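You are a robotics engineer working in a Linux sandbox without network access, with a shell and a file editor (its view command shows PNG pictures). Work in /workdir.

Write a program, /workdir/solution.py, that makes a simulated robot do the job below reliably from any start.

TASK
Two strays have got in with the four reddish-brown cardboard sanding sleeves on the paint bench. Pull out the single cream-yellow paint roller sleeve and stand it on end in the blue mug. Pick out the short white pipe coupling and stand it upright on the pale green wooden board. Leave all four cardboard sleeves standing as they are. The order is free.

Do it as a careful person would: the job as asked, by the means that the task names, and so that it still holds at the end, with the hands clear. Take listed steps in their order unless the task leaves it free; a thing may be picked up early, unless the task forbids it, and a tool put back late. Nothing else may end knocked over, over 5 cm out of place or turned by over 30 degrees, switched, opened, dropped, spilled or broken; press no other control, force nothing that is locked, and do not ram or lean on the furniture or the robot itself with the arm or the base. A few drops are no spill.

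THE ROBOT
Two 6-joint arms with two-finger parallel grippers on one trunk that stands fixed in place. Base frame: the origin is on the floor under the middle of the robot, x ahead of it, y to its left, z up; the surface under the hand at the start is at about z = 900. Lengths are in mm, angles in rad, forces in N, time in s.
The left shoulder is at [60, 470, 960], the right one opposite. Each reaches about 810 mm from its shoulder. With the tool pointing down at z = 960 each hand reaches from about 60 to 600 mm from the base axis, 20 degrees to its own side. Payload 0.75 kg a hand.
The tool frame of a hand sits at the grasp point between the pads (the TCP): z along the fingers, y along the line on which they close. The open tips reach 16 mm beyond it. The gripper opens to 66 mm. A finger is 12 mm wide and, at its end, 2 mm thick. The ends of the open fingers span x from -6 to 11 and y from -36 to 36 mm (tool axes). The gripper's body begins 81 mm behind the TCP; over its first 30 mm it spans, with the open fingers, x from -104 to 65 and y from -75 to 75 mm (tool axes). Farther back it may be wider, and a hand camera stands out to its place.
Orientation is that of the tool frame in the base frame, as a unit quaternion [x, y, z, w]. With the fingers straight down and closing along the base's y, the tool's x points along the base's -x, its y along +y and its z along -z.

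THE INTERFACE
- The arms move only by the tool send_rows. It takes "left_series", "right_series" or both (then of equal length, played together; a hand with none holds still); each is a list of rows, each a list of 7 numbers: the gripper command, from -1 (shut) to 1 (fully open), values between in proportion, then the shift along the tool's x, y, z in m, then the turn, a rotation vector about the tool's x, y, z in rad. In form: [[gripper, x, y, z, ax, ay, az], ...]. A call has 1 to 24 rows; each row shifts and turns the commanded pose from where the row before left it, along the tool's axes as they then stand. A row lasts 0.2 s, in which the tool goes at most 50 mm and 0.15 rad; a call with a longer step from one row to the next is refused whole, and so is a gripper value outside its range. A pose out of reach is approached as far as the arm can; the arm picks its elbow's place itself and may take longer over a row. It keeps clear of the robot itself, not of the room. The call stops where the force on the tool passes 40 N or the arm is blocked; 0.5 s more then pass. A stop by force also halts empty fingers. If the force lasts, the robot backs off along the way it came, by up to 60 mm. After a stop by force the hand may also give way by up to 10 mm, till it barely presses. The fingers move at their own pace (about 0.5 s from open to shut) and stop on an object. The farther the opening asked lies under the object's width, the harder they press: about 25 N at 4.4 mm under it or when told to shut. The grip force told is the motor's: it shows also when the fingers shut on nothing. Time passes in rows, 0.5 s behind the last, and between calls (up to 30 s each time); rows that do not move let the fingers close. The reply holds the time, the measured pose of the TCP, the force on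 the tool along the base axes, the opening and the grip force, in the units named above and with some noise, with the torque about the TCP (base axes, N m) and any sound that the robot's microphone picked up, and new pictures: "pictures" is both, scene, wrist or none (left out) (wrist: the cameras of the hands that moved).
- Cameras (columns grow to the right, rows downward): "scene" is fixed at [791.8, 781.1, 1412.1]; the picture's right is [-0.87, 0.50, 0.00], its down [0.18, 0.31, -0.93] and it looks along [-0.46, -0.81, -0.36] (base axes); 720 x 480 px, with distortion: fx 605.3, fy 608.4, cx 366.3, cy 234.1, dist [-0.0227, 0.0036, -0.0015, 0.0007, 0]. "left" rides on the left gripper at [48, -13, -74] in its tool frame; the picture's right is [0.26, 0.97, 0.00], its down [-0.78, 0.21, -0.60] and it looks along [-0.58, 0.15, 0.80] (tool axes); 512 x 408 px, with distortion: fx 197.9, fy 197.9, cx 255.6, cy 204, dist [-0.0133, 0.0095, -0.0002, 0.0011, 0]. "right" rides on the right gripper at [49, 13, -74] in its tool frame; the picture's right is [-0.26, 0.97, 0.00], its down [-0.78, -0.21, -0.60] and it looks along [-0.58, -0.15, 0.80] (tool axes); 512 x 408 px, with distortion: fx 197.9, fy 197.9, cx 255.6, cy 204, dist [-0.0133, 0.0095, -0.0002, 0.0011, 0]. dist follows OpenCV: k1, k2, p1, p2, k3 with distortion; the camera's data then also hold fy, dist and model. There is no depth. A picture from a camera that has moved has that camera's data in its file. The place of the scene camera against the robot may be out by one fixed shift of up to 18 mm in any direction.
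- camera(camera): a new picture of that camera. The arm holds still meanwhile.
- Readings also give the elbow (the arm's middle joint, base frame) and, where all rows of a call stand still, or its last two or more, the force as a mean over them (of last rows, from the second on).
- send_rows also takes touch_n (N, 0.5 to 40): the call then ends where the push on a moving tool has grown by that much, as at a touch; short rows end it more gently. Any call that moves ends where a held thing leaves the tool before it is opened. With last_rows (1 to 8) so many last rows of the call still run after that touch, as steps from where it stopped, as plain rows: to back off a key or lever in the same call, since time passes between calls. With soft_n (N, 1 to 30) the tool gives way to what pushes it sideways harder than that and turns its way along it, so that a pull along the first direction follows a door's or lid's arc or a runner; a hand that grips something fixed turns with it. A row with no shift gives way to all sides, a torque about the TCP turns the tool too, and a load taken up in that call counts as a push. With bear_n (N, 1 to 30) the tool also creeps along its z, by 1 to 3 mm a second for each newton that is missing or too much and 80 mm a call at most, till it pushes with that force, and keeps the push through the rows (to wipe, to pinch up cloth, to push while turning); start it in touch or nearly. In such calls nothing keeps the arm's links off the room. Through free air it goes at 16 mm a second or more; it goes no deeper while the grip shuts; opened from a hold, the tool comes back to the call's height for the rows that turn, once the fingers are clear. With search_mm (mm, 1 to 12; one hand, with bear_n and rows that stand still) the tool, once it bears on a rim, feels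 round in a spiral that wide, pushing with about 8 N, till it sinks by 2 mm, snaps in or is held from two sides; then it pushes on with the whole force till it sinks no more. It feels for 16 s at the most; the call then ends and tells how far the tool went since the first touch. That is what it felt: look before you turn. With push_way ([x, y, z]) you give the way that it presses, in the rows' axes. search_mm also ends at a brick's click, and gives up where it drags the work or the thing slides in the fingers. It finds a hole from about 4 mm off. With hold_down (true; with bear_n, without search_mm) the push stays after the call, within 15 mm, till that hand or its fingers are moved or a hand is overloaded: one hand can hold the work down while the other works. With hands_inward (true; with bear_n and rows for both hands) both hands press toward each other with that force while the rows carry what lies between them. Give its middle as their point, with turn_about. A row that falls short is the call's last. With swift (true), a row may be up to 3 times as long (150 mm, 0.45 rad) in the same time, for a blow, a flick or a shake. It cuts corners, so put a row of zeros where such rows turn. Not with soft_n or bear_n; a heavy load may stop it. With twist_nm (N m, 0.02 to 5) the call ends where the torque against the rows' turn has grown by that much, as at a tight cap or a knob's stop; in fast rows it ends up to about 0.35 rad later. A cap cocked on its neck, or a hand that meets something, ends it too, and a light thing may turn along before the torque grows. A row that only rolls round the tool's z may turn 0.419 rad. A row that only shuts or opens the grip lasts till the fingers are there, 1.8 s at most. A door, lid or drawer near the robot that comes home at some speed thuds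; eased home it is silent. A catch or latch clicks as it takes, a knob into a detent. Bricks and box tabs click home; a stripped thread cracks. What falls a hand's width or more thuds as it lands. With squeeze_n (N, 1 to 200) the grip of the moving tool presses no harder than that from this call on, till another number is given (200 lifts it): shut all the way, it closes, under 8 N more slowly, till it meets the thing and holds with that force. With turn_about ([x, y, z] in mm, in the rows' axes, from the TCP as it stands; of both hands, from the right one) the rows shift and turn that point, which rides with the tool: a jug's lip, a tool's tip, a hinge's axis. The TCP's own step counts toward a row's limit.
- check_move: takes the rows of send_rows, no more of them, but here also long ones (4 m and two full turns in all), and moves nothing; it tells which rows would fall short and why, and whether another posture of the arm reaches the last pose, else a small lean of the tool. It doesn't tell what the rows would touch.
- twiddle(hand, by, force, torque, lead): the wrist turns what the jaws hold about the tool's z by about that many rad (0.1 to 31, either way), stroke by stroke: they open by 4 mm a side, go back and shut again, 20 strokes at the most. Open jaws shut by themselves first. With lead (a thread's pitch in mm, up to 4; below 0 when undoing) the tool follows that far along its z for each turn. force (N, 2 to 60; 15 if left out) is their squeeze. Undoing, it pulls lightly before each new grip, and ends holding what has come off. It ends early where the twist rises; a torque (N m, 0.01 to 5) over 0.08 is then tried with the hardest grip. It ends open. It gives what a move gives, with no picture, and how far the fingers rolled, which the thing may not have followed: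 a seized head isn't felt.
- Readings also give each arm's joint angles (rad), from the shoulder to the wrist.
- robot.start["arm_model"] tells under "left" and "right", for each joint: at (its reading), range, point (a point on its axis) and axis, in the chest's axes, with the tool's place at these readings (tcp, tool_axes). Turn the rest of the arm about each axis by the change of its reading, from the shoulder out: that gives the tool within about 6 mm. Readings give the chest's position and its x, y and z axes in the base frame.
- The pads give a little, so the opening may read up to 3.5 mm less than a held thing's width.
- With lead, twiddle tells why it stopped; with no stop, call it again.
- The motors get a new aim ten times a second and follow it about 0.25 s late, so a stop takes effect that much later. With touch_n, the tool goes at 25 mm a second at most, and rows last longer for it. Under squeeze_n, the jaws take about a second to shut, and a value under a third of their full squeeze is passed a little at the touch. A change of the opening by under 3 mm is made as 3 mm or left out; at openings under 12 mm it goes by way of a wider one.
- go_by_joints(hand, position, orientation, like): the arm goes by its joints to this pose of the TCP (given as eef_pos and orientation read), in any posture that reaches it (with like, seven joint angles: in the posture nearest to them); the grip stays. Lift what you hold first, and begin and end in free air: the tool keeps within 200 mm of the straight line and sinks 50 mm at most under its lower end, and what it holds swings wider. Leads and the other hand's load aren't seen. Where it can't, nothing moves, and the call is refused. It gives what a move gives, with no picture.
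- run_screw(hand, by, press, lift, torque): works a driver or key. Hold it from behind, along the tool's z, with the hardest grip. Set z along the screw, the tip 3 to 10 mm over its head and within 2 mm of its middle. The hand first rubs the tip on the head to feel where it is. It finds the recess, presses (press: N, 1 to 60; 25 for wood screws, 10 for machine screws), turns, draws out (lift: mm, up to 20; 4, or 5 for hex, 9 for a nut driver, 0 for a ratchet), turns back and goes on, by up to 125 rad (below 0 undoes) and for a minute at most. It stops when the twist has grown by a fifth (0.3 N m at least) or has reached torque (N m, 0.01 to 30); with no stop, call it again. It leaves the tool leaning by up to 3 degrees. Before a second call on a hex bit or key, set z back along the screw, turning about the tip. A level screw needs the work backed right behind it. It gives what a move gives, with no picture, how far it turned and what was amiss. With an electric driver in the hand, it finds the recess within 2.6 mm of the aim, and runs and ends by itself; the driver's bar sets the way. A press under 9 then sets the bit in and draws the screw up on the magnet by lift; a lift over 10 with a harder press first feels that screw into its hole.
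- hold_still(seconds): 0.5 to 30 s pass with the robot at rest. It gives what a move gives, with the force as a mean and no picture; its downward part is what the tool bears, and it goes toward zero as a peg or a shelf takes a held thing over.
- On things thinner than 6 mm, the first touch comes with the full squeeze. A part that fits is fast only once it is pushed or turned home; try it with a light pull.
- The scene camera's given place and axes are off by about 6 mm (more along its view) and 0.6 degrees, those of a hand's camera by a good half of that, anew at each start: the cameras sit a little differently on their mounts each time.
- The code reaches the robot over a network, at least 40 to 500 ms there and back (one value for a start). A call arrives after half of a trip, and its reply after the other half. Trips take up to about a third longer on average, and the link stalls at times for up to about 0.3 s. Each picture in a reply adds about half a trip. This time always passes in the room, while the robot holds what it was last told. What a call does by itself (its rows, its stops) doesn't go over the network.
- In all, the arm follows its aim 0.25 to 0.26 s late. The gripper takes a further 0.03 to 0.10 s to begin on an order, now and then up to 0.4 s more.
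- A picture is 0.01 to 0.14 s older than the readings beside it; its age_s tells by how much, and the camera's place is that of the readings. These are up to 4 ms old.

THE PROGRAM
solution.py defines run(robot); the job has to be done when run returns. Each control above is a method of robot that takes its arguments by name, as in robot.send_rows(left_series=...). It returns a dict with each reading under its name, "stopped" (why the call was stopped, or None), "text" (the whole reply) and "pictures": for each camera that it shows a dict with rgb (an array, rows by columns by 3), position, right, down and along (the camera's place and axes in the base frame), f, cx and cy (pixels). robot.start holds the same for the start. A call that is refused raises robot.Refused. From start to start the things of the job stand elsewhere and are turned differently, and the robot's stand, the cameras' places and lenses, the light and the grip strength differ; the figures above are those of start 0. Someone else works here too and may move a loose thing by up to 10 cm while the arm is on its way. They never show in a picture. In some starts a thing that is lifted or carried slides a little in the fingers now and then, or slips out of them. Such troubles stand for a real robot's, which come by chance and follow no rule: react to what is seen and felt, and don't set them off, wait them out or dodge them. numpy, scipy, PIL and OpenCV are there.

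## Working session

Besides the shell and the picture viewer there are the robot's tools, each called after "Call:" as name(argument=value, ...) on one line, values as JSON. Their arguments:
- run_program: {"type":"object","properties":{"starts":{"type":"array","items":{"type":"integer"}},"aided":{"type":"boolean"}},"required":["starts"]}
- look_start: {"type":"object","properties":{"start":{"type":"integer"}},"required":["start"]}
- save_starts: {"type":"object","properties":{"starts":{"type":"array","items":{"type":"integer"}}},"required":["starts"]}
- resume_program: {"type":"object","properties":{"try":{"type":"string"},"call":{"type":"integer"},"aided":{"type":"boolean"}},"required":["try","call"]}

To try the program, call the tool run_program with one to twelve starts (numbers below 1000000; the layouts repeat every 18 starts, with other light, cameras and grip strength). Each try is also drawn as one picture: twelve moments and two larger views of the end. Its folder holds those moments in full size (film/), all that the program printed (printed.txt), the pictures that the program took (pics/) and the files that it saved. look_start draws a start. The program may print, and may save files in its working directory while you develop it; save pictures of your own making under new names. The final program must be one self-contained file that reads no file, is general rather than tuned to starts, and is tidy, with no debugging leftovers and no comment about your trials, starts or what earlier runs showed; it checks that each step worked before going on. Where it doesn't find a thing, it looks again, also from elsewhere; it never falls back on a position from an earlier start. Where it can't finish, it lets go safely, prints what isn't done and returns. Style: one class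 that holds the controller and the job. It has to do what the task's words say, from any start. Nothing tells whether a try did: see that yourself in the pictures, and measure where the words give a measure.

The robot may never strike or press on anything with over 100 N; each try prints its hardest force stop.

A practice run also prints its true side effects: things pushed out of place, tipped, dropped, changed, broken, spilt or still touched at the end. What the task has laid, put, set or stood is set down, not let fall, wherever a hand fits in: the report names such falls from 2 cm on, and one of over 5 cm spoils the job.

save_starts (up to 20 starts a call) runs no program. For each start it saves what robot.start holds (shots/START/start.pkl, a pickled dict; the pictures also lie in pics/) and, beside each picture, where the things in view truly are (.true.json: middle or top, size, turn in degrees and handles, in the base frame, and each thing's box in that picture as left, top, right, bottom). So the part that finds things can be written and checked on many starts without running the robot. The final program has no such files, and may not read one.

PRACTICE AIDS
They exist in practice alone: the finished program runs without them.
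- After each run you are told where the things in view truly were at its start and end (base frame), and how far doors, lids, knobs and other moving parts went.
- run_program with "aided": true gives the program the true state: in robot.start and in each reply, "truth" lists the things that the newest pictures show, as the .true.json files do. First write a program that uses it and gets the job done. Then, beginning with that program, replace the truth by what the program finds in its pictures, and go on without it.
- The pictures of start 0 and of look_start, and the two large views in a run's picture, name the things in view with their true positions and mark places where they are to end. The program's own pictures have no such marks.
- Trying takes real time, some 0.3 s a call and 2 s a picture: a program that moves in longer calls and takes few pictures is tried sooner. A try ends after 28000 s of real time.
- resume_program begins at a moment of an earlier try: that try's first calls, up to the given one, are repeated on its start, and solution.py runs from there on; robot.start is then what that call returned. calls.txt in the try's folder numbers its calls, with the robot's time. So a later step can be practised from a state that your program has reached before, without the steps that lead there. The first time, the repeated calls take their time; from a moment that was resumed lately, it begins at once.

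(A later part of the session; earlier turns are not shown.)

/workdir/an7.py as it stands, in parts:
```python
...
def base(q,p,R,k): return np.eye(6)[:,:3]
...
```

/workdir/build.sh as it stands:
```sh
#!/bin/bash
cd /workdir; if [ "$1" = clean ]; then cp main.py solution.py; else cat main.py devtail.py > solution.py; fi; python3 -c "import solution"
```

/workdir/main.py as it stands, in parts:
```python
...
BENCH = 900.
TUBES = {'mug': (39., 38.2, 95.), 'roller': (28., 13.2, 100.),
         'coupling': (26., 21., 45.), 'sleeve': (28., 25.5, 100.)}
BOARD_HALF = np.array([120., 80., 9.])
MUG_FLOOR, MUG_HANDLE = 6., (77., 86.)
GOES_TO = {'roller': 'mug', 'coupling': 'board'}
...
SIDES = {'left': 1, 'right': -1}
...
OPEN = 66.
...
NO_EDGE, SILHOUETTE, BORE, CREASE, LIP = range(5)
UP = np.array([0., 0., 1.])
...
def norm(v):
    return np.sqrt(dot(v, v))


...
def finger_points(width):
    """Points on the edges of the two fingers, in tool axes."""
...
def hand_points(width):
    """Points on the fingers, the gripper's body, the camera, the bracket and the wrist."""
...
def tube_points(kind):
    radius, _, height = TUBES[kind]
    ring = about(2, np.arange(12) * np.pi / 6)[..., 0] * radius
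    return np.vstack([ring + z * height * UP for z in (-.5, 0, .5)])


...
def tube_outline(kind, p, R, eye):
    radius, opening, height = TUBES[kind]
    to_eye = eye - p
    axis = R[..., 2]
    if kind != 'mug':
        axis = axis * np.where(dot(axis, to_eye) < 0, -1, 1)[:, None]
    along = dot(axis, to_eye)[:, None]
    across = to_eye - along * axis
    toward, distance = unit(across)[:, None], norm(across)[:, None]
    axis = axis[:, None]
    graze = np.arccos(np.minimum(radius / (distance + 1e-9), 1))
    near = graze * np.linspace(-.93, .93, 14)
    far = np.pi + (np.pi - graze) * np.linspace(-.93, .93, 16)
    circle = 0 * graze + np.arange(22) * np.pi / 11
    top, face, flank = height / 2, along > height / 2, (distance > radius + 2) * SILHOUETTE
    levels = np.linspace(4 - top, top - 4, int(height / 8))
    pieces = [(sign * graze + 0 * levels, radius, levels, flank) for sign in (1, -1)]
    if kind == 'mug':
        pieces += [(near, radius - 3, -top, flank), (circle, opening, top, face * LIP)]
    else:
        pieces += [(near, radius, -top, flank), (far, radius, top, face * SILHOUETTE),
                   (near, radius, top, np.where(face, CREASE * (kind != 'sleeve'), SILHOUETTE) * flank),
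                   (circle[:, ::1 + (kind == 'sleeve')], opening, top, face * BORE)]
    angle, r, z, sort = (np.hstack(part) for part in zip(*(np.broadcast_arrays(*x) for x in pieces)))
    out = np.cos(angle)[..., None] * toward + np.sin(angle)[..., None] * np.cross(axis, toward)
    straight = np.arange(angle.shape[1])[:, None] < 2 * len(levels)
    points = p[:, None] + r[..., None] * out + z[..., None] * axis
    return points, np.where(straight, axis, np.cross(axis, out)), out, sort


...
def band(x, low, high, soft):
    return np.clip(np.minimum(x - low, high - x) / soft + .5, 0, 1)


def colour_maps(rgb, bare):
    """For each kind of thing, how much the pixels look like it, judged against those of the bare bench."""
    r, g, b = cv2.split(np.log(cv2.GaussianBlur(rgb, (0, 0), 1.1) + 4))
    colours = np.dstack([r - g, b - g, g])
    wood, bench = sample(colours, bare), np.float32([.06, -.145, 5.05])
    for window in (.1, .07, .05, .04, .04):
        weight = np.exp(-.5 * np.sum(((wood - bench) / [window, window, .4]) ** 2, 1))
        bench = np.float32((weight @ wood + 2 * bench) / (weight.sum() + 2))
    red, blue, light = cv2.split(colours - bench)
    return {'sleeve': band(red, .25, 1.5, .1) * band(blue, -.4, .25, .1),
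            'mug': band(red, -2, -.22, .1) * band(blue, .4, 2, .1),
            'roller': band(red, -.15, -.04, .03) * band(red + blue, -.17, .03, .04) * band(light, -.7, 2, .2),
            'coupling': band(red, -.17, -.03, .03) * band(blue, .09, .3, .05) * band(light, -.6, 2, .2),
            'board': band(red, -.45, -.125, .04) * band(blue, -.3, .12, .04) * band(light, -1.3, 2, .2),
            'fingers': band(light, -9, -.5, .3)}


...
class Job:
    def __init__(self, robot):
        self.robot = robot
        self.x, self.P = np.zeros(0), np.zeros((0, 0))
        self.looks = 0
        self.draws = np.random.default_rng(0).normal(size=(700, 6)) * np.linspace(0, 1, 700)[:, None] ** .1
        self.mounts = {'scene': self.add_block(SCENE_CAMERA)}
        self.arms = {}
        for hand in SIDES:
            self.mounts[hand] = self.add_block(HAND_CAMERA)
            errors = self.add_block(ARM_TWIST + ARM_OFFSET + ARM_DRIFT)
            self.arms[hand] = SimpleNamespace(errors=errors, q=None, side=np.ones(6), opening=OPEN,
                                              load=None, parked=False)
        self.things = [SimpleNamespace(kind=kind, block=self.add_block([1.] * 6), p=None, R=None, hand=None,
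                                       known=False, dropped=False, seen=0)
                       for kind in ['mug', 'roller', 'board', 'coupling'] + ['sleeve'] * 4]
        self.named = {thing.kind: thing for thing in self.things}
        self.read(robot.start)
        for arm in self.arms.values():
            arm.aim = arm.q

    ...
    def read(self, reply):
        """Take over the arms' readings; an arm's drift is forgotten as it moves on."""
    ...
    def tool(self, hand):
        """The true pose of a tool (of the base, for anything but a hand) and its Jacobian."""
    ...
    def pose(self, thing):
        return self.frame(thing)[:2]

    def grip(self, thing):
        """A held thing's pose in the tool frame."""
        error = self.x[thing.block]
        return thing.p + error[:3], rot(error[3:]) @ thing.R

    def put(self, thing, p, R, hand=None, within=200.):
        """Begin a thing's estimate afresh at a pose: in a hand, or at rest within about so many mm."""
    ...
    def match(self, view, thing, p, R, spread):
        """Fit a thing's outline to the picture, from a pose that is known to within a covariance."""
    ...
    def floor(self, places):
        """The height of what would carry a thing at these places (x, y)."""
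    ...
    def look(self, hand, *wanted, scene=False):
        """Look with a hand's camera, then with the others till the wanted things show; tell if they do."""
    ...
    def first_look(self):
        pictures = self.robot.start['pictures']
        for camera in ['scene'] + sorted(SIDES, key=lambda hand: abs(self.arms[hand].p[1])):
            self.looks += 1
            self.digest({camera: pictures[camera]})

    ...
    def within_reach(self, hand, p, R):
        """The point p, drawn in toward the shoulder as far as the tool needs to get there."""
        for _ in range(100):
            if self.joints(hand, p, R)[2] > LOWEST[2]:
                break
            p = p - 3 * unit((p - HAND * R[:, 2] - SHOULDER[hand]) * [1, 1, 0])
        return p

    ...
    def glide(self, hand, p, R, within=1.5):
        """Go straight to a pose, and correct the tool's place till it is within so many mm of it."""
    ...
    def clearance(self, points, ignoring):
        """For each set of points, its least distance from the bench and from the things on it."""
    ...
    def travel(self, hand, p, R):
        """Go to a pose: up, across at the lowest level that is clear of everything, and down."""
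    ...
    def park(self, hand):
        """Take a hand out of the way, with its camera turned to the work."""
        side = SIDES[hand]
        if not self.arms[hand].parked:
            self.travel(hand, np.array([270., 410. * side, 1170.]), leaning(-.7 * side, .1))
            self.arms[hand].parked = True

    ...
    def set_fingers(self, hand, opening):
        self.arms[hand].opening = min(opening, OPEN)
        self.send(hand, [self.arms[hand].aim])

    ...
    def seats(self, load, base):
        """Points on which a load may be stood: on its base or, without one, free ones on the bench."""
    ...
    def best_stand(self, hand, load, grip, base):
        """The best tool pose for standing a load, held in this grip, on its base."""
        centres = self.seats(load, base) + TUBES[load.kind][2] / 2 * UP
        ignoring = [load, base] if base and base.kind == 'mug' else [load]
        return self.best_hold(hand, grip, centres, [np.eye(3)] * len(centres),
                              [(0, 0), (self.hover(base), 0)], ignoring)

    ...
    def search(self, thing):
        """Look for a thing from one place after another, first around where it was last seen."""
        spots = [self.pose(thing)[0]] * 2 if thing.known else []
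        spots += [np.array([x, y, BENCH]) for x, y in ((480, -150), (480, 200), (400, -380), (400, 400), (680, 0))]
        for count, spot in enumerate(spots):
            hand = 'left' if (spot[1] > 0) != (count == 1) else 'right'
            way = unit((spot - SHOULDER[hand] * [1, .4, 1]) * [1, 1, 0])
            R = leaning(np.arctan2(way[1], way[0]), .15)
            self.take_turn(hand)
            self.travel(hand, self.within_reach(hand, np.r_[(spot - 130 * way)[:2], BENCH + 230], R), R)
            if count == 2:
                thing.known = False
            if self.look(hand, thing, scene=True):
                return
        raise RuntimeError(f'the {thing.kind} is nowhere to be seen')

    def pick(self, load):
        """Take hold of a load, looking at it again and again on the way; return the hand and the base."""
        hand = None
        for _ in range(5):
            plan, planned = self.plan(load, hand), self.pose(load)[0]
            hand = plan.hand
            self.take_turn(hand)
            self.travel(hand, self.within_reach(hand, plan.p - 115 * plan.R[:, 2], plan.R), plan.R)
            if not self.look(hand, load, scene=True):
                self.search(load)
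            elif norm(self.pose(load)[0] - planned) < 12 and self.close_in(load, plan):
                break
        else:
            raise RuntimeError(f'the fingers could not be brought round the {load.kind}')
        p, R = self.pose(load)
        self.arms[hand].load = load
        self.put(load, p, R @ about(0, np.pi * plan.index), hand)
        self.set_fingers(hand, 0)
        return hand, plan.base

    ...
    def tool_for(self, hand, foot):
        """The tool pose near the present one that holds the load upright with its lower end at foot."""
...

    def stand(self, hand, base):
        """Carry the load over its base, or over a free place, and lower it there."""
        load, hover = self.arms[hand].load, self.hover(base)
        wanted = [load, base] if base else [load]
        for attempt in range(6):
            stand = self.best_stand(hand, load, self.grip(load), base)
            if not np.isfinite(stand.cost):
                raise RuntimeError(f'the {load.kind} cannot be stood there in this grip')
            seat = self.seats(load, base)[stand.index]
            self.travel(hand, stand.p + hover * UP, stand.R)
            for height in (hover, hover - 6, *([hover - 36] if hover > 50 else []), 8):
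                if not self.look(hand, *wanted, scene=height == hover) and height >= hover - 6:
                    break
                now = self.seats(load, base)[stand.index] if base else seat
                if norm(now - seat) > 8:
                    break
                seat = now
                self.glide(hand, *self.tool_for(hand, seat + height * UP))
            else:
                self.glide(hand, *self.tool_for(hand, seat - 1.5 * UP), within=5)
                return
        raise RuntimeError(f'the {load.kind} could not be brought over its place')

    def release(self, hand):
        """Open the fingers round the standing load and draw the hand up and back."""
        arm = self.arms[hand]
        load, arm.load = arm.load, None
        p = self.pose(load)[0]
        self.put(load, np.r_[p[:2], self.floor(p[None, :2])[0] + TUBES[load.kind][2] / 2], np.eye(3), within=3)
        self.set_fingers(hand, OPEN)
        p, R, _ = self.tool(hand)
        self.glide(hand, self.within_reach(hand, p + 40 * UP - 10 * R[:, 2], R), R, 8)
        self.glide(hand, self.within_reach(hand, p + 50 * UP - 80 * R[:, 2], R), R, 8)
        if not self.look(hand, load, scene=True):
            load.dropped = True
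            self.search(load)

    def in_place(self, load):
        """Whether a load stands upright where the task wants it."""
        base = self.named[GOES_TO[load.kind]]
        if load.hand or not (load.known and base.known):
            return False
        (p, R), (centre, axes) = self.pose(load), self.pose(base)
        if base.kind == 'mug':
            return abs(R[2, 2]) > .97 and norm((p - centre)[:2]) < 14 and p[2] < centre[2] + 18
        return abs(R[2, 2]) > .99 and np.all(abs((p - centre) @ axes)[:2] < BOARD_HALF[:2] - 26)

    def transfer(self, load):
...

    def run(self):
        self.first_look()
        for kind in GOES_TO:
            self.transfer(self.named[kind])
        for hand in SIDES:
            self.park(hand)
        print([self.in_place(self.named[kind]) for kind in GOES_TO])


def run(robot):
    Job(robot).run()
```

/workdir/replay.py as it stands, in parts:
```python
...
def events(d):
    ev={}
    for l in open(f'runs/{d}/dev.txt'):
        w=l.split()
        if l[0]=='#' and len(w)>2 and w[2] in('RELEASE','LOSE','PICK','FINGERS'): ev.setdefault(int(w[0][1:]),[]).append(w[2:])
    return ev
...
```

View /workdir/pics/a.png

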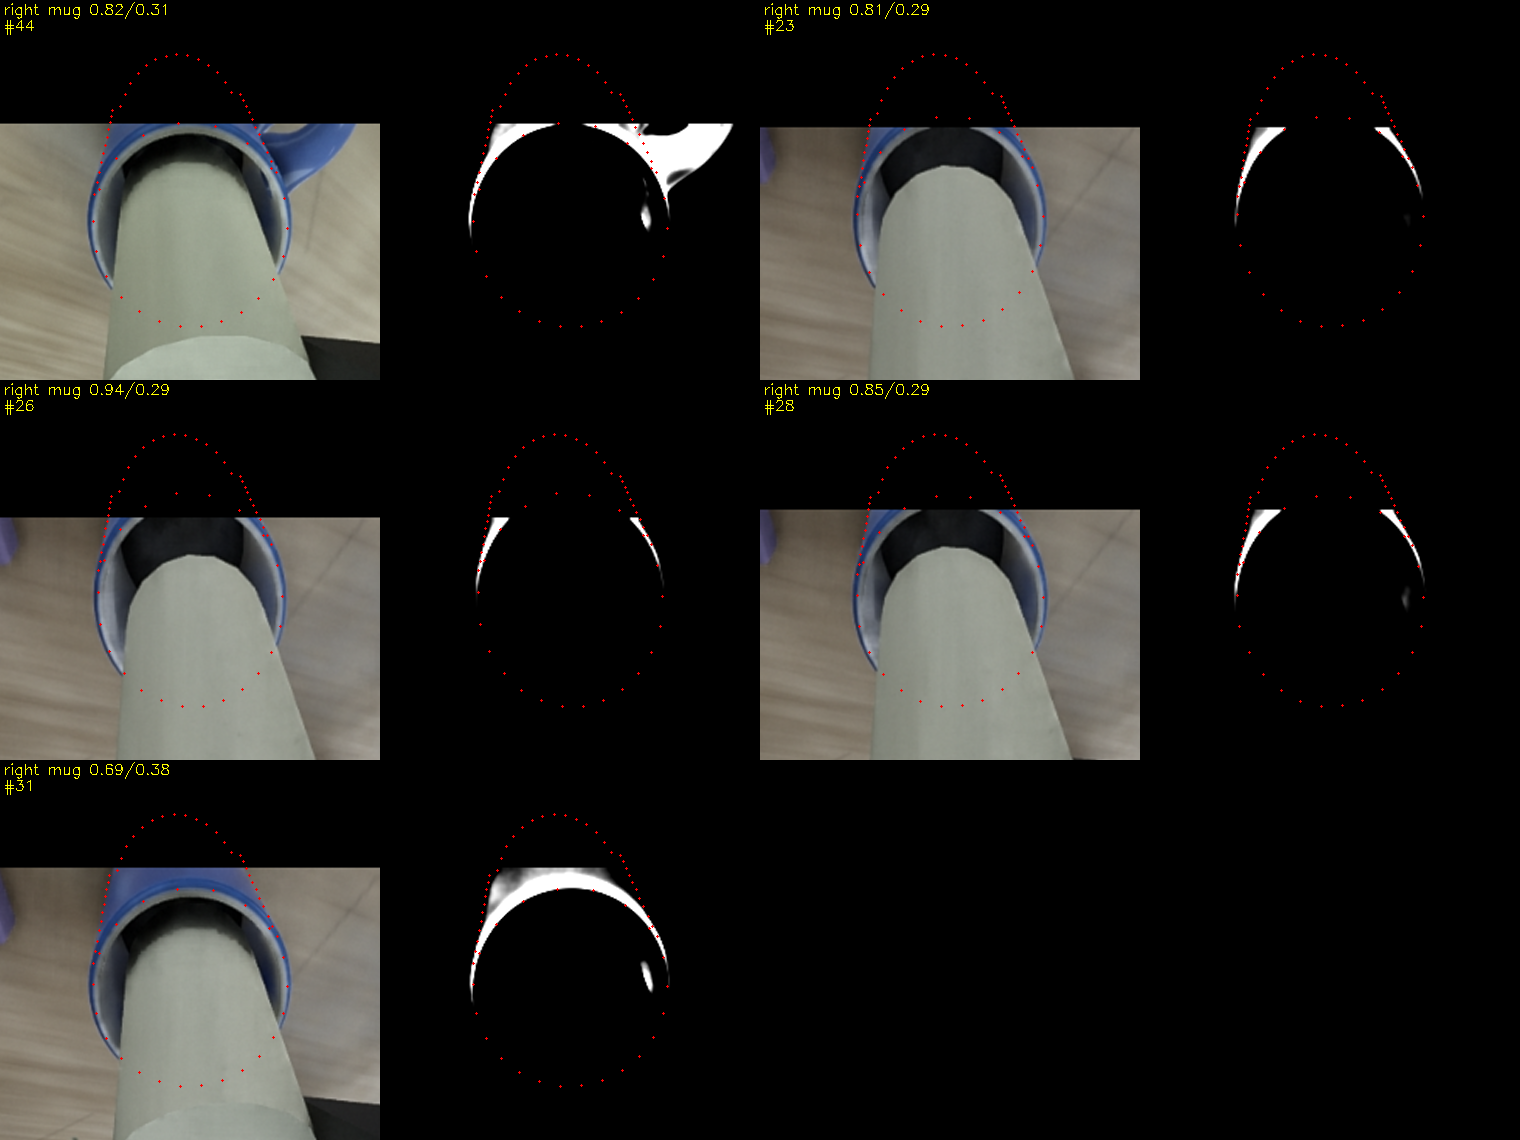

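```bash
cd /workdir; python3 - <<'E'
s=open('main.py').read()
s=s.replace("MUG_FLOOR, MUG_HANDLE = 6., (77., 86.)","MUG_FLOOR, MUG_HANDLE = 7., (77., 86.)")
s=s.replace("band(red, -2, -.22, .1) * band(blue, .4, 2, .1)","band(red, -2, -.12, .08) * band(blue, .36, 2, .1)")
s=s.replace('''    circle = 0 * graze + np.arange(22) * np.pi / 11
''','''    circle = 0 * graze + np.linspace(0, 2 * np.pi, {'mug': 44, 'sleeve': 11}.get(kind, 22), endpoint=False)
''')
s=s.replace("(circle[:, ::1 + (kind == 'sleeve')], opening, top, face * BORE)","(circle, opening, top, face * BORE)")
s=s.replace('''    pieces = [(sign * graze + 0 * levels, radius, levels, flank) for sign in (1, -1)]
''','''    taper = (levels / top - .5) * (kind == 'mug')
    pieces = [(sign * graze + 0 * levels, radius + taper, levels, flank) for sign in (1, -1)]
''')
s=s.replace('dropped','may_lie')
s=s.replace('''        spots = [self.pose(thing)[0]] * 2 if thing.known else []
''','''        spots = [self.pose(thing)[0]] * 2 if thing.known else []
        thing.may_lie |= thing.known and thing.kind in GOES_TO
''')
s=s.replace('''        self.arms[hand].load = load
        self.put(load''','''        self.arms[hand].load, self.arms[hand].taken_at = load, self.tool(hand)[:2]
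        self.put(load''')
s=s.replace("load=None, parked=False)","load=None, taken_at=None, parked=False)")
a=s.index('    def stand(self');b=s.index('    def in_place')
s=s[:a]+'''    def stand(self, hand, base):
        """Carry the load over its base, or over a free place, and lower it there."""
        load = self.arms[hand].load
        wanted = [load, base] if base else [load]
        for _ in range(5):
            stand = self.best_stand(hand, load, self.grip(load), base)
            if not np.isfinite(stand.cost):
                raise RuntimeError(f'the {load.kind} cannot be stood there in this grip')
            self.travel(hand, stand.p + self.hover(base) * UP, stand.R)
            if self.lower(hand, base, stand.index, wanted):
                return
            if base and base.seen < self.looks:
                before = self.pose(base)[0]
                self.look_past_load(hand, base)
                wanted = [load] if norm(self.pose(base)[0] - before) < 8 else [load, base]
        raise RuntimeError(f'the {load.kind} could not be brought over its place')

    def look_past_load(self, hand, base):
        p, R, _ = self.tool(hand)
        for side in (1, -1):
            aside = p + 15 * UP + 80 * side * R[:, 1] - 60 * np.cross(R[:, 1], UP)
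            self.travel(hand, self.within_reach(hand, aside, R), R)
            if self.look(hand, base, scene=True):
                return
        raise RuntimeError(f'the {base.kind} is not to be seen')

    def lower(self, hand, base, index, wanted):
        """Lower the load to its seat in steps, looking before each; give up if the seat has moved."""
        load, hover = self.arms[hand].load, self.hover(base)
        into_mug = base is self.named['mug']
        seat = self.seats(load, base)[index]
        for height in (hover, hover - 36, 20) if into_mug else (hover, 8):
            seen = self.look(hand, *wanted, scene=height == hover)
            now = self.seats(load, base)[index] if base else seat
            if norm(now - seat) > 8 or not (seen or height < hover - 36):
                return False
            seat = now
            self.glide(hand, *self.tool_for(hand, seat + height * UP))
        p, R = self.tool_for(hand, seat - 1.5 * UP)
        if into_mug:    # the fingertips must keep room to open at the rim
            tips = hand_points(OPEN) @ R[2]
            p[2] = max(p[2], BENCH + TUBES['mug'][2] - 3 - tips[:4].min())
        self.glide(hand, p, R, within=2 if into_mug else 5)
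        return True

    def put_back(self, hand):
        """Set the load down where it was taken."""
        arm = self.arms[hand]
        (p, R), (centre, axes) = arm.taken_at, self.grip(arm.load)
        points = p + (centre + tube_points(arm.load.kind) @ axes.T) @ R.T
        p = p + (self.floor(points[:, :2]) - points[:, 2]).max() * UP
        self.travel(hand, p + 15 * UP, R)
        self.glide(hand, p, R, within=5)

    def release(self, hand):
        """Open the fingers a little round the standing load, draw the hand up and back, and look at it."""
        arm = self.arms[hand]
        load, gripped = arm.load, arm.width
        for _ in range(3):
            self.set_fingers(hand, gripped + 5)
            if arm.width > arm.opening - 1.5:
                break
            self.set_fingers(hand, 0)       # they met the mug, and would lift it
            p, R, _ = self.tool(hand)
            self.glide(hand, p + 4 * UP, R, 2)
        else:
            self.set_fingers(hand, gripped + 5)
        p = self.pose(load)[0]
        self.put(load, np.r_[p[:2], self.floor(p[None, :2])[0] + TUBES[load.kind][2] / 2], np.eye(3), within=3)
        arm.load, load.may_lie = None, False
        if self.clearance(self.tool(hand)[0][None], [load]) > 32:
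            self.set_fingers(hand, OPEN)
        self.withdraw(hand)
        if not self.look(hand, load, self.named[GOES_TO[load.kind]], scene=True) and load.seen < self.looks:
            self.search(load)

    def withdraw(self, hand):
        """Draw an empty hand up and back, and open it."""
        p, R, _ = self.tool(hand)
        self.glide(hand, self.within_reach(hand, p + 40 * UP - 5 * R[:, 2], R), R, 8)
        self.arms[hand].opening = OPEN
        self.glide(hand, self.within_reach(hand, p + 45 * UP - 80 * R[:, 2], R), R, 8)

'''+s[b:]
a=s.index('    def run(self)');b=s.index('def run(robot)')
s=s[:a]+'''    def recover(self):
        """After a trouble: set down what is held, clear the hands and look at the bench."""
        for hand, arm in self.arms.items():
            if arm.load:
                try:
                    self.stand(hand, None)
                except RuntimeError:
                    if arm.load:
                        self.put_back(hand)
            if arm.load:
                self.release(hand)
            elif not arm.parked:
                self.set_fingers(hand, OPEN)
                self.look(hand, scene=True)
                if self.tool(hand)[0][2] < BENCH + 130:
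                    self.withdraw(hand)
                self.look(hand, *(t for t in self.things if t.may_lie), scene=True)
        for thing in self.things:
            if thing.may_lie and thing.seen < self.looks:
                self.search(thing)

    def check(self, loads):
        """With the hands out of the way, see once more where the loads are."""
        for hand in SIDES:
            self.park(hand)
        self.look('right', *loads, scene=True)
        for load in [load for load in loads if load.seen < self.looks]:
            self.search(load)

    def run(self):
        self.first_look()
        loads = [self.named[kind] for kind in GOES_TO]
        tries = dict.fromkeys(GOES_TO, 0)
        troubled, checked = False, False
        for _ in range(16):
            try:
                if troubled:
                    troubled = False
                    self.recover()
                left = [load for load in loads if not self.in_place(load) and tries[load.kind] < 6]
                if left:
                    load = min(left, key=lambda load: tries[load.kind] // 3)
                    tries[load.kind] += 1
                    checked = False
                    self.transfer(load)
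                elif not checked:
                    checked = True
                    self.check([load for load in loads if self.in_place(load)])
                else:
                    for hand in SIDES:
                        self.park(hand)
                    break
            except (RuntimeError, self.robot.Refused) as trouble:
                print(f'Trouble: {trouble}.')
                troubled = True
        for load in loads:
            if not self.in_place(load):
                print(f'Not done: the {load.kind} does not stand at the {GOES_TO[load.kind]}.')


'''+s[b:]
s=s.replace("tips = hand_points(OPEN) @ R[2]\n            p[2] = max(p[2], BENCH + TUBES['mug'][2] - 3 - tips[:4].min())","p[2] = max(p[2], BENCH + TUBES['mug'][2] - 3 - (finger_points(OPEN) @ R[2]).min())")
s=s.replace("if self.clearance(self.tool(hand)[0][None], [load]) > 32:","if self.clearance(self.tool(hand)[0][None] + 20 * UP, [load]) > 32:")
open('main.py','w').write(s)
E
./build.sh dev; cat > res.py <<'E'
"""compact view of a dev log: res.py run [from to]"""
import sys,re
d=sys.argv[1];a,b=(map(int,sys.argv[2:4]) if len(sys.argv)>3 else (0,9999))
for l in open(f'runs/{d}/dev.txt'):
    m=re.match(r'#(\d+)',l)
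    if m and not a<=int(m[1])<=b: continue
    print(re.sub(r' +',' ',l.rstrip())[:260])
E
```

```text
(no output)
```

Call:
run_program(starts=[0,1,2,3,4,5], aided=true)

```text
start 0: the program ran to its end; ended at 104 s after 70 calls; force stops 0; side effects: none; picture: runs/008_start0/film.png
truly, at the start (base frame, mm): small roller sleeve middle [451.0, -154.0, 950.0], turned 0.0 degrees; mug middle [430.0, -276.0, 947.0], turned 56.0 degrees; drain coupling middle [429.0, -76.0, 922.0], turned 144.0 degrees; old painted drawer front middle [342.0, 140.0, 909.0], turned 89.0 degrees; sanding sleeve middle [576.0, -175.0, 950.0], turned -124.0 degrees; sanding sleeve middle [590.0, -96.0, 950.0], turned 180.0 degrees; sanding sleeve middle [727.0, -140.0, 950.0], turned 26.0 degrees; sanding sleeve middle [730.0, -50.0, 950.0], turned -59.0 degrees; primed drawer front middle [398.0, 454.0, 909.0], turned -88.0 degrees; sanding pad middle [398.0, -420.0, 914.0], turned -80.0 degrees; open paint can middle [638.0, 434.0, 937.0], turned -90.0 degrees; paint brush middle [559.0, 249.0, 908.0], turned 88.0 degrees
truly, at the end (base frame, mm): small roller sleeve middle [421.0, -291.0, 957.0], turned -17.0 degrees; mug middle [430.0, -277.0, 947.0], turned 55.0 degrees; drain coupling middle [317.0, 85.0, 940.0], turned 157.0 degrees; old painted drawer front middle [342.0, 140.0, 909.0], turned 89.0 degrees; sanding sleeve middle [576.0, -175.0, 950.0], turned -124.0 degrees; sanding sleeve middle [590.0, -96.0, 950.0], turned 180.0 degrees; sanding sleeve middle [727.0, -140.0, 950.0], turned 26.0 degrees; sanding sleeve middle [730.0, -50.0, 950.0], turned -59.0 degrees; sanding pad middle [398.0, -420.0, 914.0], turned -80.0 degrees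; primed drawer front middle [398.0, 454.0, 909.0], turned -88.0 degrees; paint brush middle [559.0, 249.0, 908.0], turned 88.0 degrees; open paint can middle [638.0, 434.0, 937.0], turned -90.0 degrees
truly, parts that move: finishing drawer slides from 0 (shut) to 340 (open) mm: 0 at the start, 0 to 0 on the way, 0 at the end; masking drawer slides from 0 (shut) to 340 (open) mm: 0 at the start, 0 to 0 on the way, 0 at the end

start 1: the program ran to its end; ended at 188 s after 108 calls; force stops 0; side effects: none; picture: runs/008_start1/film.png
truly, at the start (base frame, mm): small roller sleeve middle [584.0, -164.0, 950.0], turned -110.0 degrees; mug middle [532.0, -287.0, 947.0], turned 31.0 degrees; drain coupling middle [562.0, -40.0, 922.0], turned 78.0 degrees; old painted drawer front middle [476.0, 204.0, 909.0], turned -97.0 degrees; sanding sleeve middle [797.0, -210.0, 950.0], turned 20.0 degrees; sanding sleeve middle [735.0, 19.0, 950.0], turned -165.0 degrees; sanding sleeve middle [846.0, -44.0, 950.0], turned -168.0 degrees; sanding sleeve middle [849.0, 144.0, 950.0], turned 31.0 degrees; primed drawer front middle [575.0, 550.0, 909.0], turned -88.0 degrees; sanding pad middle [498.0, -470.0, 914.0], turned -80.0 degrees
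truly, at the end (base frame, mm): small roller sleeve middle [515.0, -296.0, 957.0], turned -109.0 degrees; mug middle [531.0, -288.0, 947.0], turned 31.0 degrees; drain coupling middle [492.0, 147.0, 940.0], turned 93.0 degrees; old painted drawer front middle [476.0, 204.0, 909.0], turned -97.0 degrees; sanding sleeve middle [797.0, -210.0, 950.0], turned 20.0 degrees; sanding sleeve middle [735.0, 19.0, 950.0], turned -165.0 degrees; sanding sleeve middle [846.0, -44.0, 950.0], turned -168.0 degrees; sanding sleeve middle [849.0, 144.0, 950.0], turned 31.0 degrees; sanding pad middle [498.0, -470.0, 914.0], turned -80.0 degrees; primed drawer front middle [575.0, 550.0, 909.0], turned -88.0 degrees
truly, parts that move: finishing drawer slides from 0 (shut) to 340 (open) mm: 0 at the start, 0 to 0 on the way, 0 at the end; masking drawer slides from 0 (shut) to 340 (open) mm: 0 at the start, 0 to 0 on the way, 0 at the end

start 2: the program ran to its end; ended at 142 s after 80 calls; force stops 0; side effects: none; picture: runs/008_start2/film.png
truly, at the start (base frame, mm): small roller sleeve middle [417.0, -17.0, 950.0], turned -76.0 degrees; mug middle [424.0, -143.0, 947.0], turned 152.0 degrees; drain coupling middle [571.0, 70.0, 922.0], turned 168.0 degrees; old painted drawer front middle [401.0, 288.0, 909.0], turned 100.0 degrees; sanding sleeve middle [583.0, -64.0, 950.0], turned -97.0 degrees; sanding sleeve middle [652.0, 50.0, 950.0], turned 180.0 degrees; sanding sleeve middle [741.0, 10.0, 950.0], turned -118.0 degrees; sanding sleeve middle [691.0, 193.0, 950.0], turned -112.0 degrees; sanding pad middle [398.0, -420.0, 914.0], turned -80.0 degrees
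truly, at the end (base frame, mm): small roller sleeve middle [438.0, -150.0, 957.0], turned -95.0 degrees; mug middle [423.0, -143.0, 947.0], turned 153.0 degrees; drain coupling middle [403.0, 290.0, 940.0], turned 168.0 degrees; old painted drawer front middle [401.0, 288.0, 909.0], turned 100.0 degrees; sanding sleeve middle [583.0, -64.0, 950.0], turned -97.0 degrees; sanding sleeve middle [652.0, 50.0, 950.0], turned 180.0 degrees; sanding sleeve middle [741.0, 10.0, 950.0], turned -118.0 degrees; sanding sleeve middle [691.0, 193.0, 950.0], turned -112.0 degrees; sanding pad middle [398.0, -420.0, 914.0], turned -80.0 degrees; primed drawer front middle [460.0, 600.0, 909.0], turned -88.0 degrees; paint brush middle [621.0, 395.0, 908.0], turned 88.0 degrees
truly, parts that move: finishing drawer slides from 0 (shut) to 340 (open) mm: 0 at the start, 0 to 0 on the way, 0 at the end; water spray bottle trigger turns from 0 (shut) to 20 (open) degrees: -0 at the start, -0 to -0 on the way, -0 at the end; masking drawer slides from 0 (shut) to 340 (open) mm: 0 at the start, 0 to 0 on the way, 0 at the end

start 3: the program ran to its end; ended at 163 s after 85 calls; force stops 0; side effects: none; picture: runs/008_start3/film.png
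truly, at the start (base frame, mm): small roller sleeve middle [551.0, -110.0, 950.0], turned -33.0 degrees; mug middle [633.0, -266.0, 947.0], turned -120.0 degrees; drain coupling middle [640.0, 22.0, 922.0], turned 58.0 degrees; old painted drawer front middle [493.0, 237.0, 909.0], turned 33.0 degrees; sanding sleeve middle [706.0, -107.0, 950.0], turned 12.0 degrees; sanding sleeve middle [731.0, -23.0, 950.0], turned 91.0 degrees; sanding sleeve middle [816.0, -60.0, 950.0], turned 180.0 degrees; sanding sleeve middle [780.0, 169.0, 950.0], turned -19.0 degrees; primed drawer front middle [544.0, 550.0, 909.0], turned -88.0 degrees; sanding pad middle [448.0, -470.0, 914.0], turned -80.0 degrees
truly, at the end (base frame, mm): small roller sleeve middle [641.0, -248.0, 957.0], turned -40.0 degrees; mug middle [633.0, -265.0, 947.0], turned -120.0 degrees; drain coupling middle [523.0, 286.0, 940.0], turned 72.0 degrees; old painted drawer front middle [493.0, 237.0, 909.0], turned 33.0 degrees; sanding sleeve middle [706.0, -107.0, 950.0], turned 12.0 degrees; sanding sleeve middle [731.0, -23.0, 950.0], turned 91.0 degrees; sanding sleeve middle [816.0, -60.0, 950.0], turned 180.0 degrees; sanding sleeve middle [780.0, 169.0, 950.0], turned -19.0 degrees; sanding pad middle [448.0, -470.0, 914.0], turned -80.0 degrees; primed drawer front middle [544.0, 550.0, 909.0], turned -88.0 degrees
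truly, parts that move: finishing drawer slides from 0 (shut) to 340 (open) mm: 0 at the start, 0 to 0 on the way, 0 at the end; heat gun trigger slides from 0 (shut) to 8 (open) mm: -0 at the start, -0 to -0 on the way, -0 at the end; water spray bottle trigger turns from 0 (shut) to 20 (open) degrees: -0 at the start, -0 to -0 on the way, -0 at the end; masking drawer slides from 0 (shut) to 340 (open) mm: 0 at the start, 0 to 0 on the way, 0 at the end

start 4: the program ran to its end; ended at 108 s after 74 calls; force stops 0; side effects: none; picture: runs/008_start4/film.png
truly, at the start (base frame, mm): small roller sleeve middle [447.0, -125.0, 950.0], turned 142.0 degrees; mug middle [395.0, -248.0, 947.0], turned -91.0 degrees; drain coupling middle [439.0, 94.0, 922.0], turned 86.0 degrees; old painted drawer front middle [380.0, 239.0, 909.0], turned -170.0 degrees; sanding sleeve middle [564.0, -166.0, 950.0], turned -169.0 degrees; sanding sleeve middle [623.0, 13.0, 950.0], turned -23.0 degrees; sanding sleeve middle [719.0, -61.0, 950.0], turned 26.0 degrees; sanding sleeve middle [671.0, 108.0, 950.0], turned -38.0 degrees; primed drawer front middle [398.0, 505.0, 909.0], turned -88.0 degrees; paint brush middle [559.0, 300.0, 908.0], turned 88.0 degrees; open paint can middle [638.0, 485.0, 937.0], turned -90.0 degrees; sanding pad middle [398.0, -470.0, 914.0], turned -80.0 degrees
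truly, at the end (base frame, mm): small roller sleeve middle [397.0, -228.0, 957.0], turned 125.0 degrees; mug middle [394.0, -248.0, 947.0], turned -92.0 degrees; drain coupling middle [380.0, 239.0, 940.0], turned 102.0 degrees; old painted drawer front middle [380.0, 239.0, 909.0], turned -170.0 degrees; sanding sleeve middle [564.0, -166.0, 950.0], turned -169.0 degrees; sanding sleeve middle [623.0, 13.0, 950.0], turned -23.0 degrees; sanding sleeve middle [719.0, -61.0, 950.0], turned 26.0 degrees; sanding sleeve middle [671.0, 108.0, 950.0], turned -38.0 degrees; sanding pad middle [398.0, -470.0, 914.0], turned -80.0 degrees; primed drawer front middle [398.0, 505.0, 909.0], turned -88.0 degrees; paint brush middle [559.0, 300.0, 908.0], turned 88.0 degrees; open paint can middle [638.0, 485.0, 937.0], turned -90.0 degrees
truly, parts that move: finishing drawer slides from 0 (shut) to 340 (open) mm: 0 at the start, 0 to 0 on the way, 0 at the end; masking drawer slides from 0 (shut) to 340 (open) mm: 0 at the start, 0 to 0 on the way, 0 at the end

start 5: the program ran to its end; ended at 104 s after 67 calls; force stops 0; side effects: none; picture: runs/008_start5/film.png
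truly, at the start (base frame, mm): small roller sleeve middle [442.0, -74.0, 950.0], turned -68.0 degrees; mug middle [412.0, -210.0, 947.0], turned -103.0 degrees; drain coupling middle [395.0, 28.0, 922.0], turned -169.0 degrees; old painted drawer front middle [393.0, 280.0, 909.0], turned -2.0 degrees; sanding sleeve middle [561.0, -57.0, 950.0], turned 110.0 degrees; sanding sleeve middle [561.0, 41.0, 950.0], turned 45.0 degrees; sanding sleeve middle [661.0, -22.0, 950.0], turned 177.0 degrees; sanding sleeve middle [683.0, 157.0, 950.0], turned 126.0 degrees; sanding pad middle [398.0, -420.0, 914.0], turned -80.0 degrees; paint brush middle [559.0, 354.0, 908.0], turned 88.0 degrees
truly, at the end (base frame, mm): small roller sleeve middle [413.0, -195.0, 957.0], turned -103.0 degrees; mug middle [411.0, -211.0, 947.0], turned -104.0 degrees; drain coupling middle [397.0, 281.0, 940.0], turned -156.0 degrees; old painted drawer front middle [393.0, 280.0, 909.0], turned -2.0 degrees; sanding sleeve middle [561.0, -57.0, 950.0], turned 110.0 degrees; sanding sleeve middle [561.0, 41.0, 950.0], turned 45.0 degrees; sanding sleeve middle [661.0, -22.0, 950.0], turned 177.0 degrees; sanding sleeve middle [683.0, 157.0, 950.0], turned 126.0 degrees; sanding pad middle [398.0, -420.0, 914.0], turned -80.0 degrees; primed drawer front middle [398.0, 559.0, 909.0], turned -88.0 degrees; paint brush middle [559.0, 354.0, 908.0], turned 88.0 degrees
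truly, parts that move: finishing drawer slides from 0 (shut) to 340 (open) mm: 0 at the start, 0 to 0 on the way, 0 at the end
```

```bash
cd /workdir && ls && wc main.py
```

```text
an1.py
an2.py
an3.py
an4.py
an5.py
an6.py
an7.py
an8.py
build.sh
devtail.py
err.pkl
finger.pkl
kin.py
lib.py
main.py
pics
replay.py
res.py
runs
shots
solution.py
start0
t1.py
t2.py
t3.py
t4.py
t5.py
t6.py
tab.py
 1074  6836 53647 main.py
```

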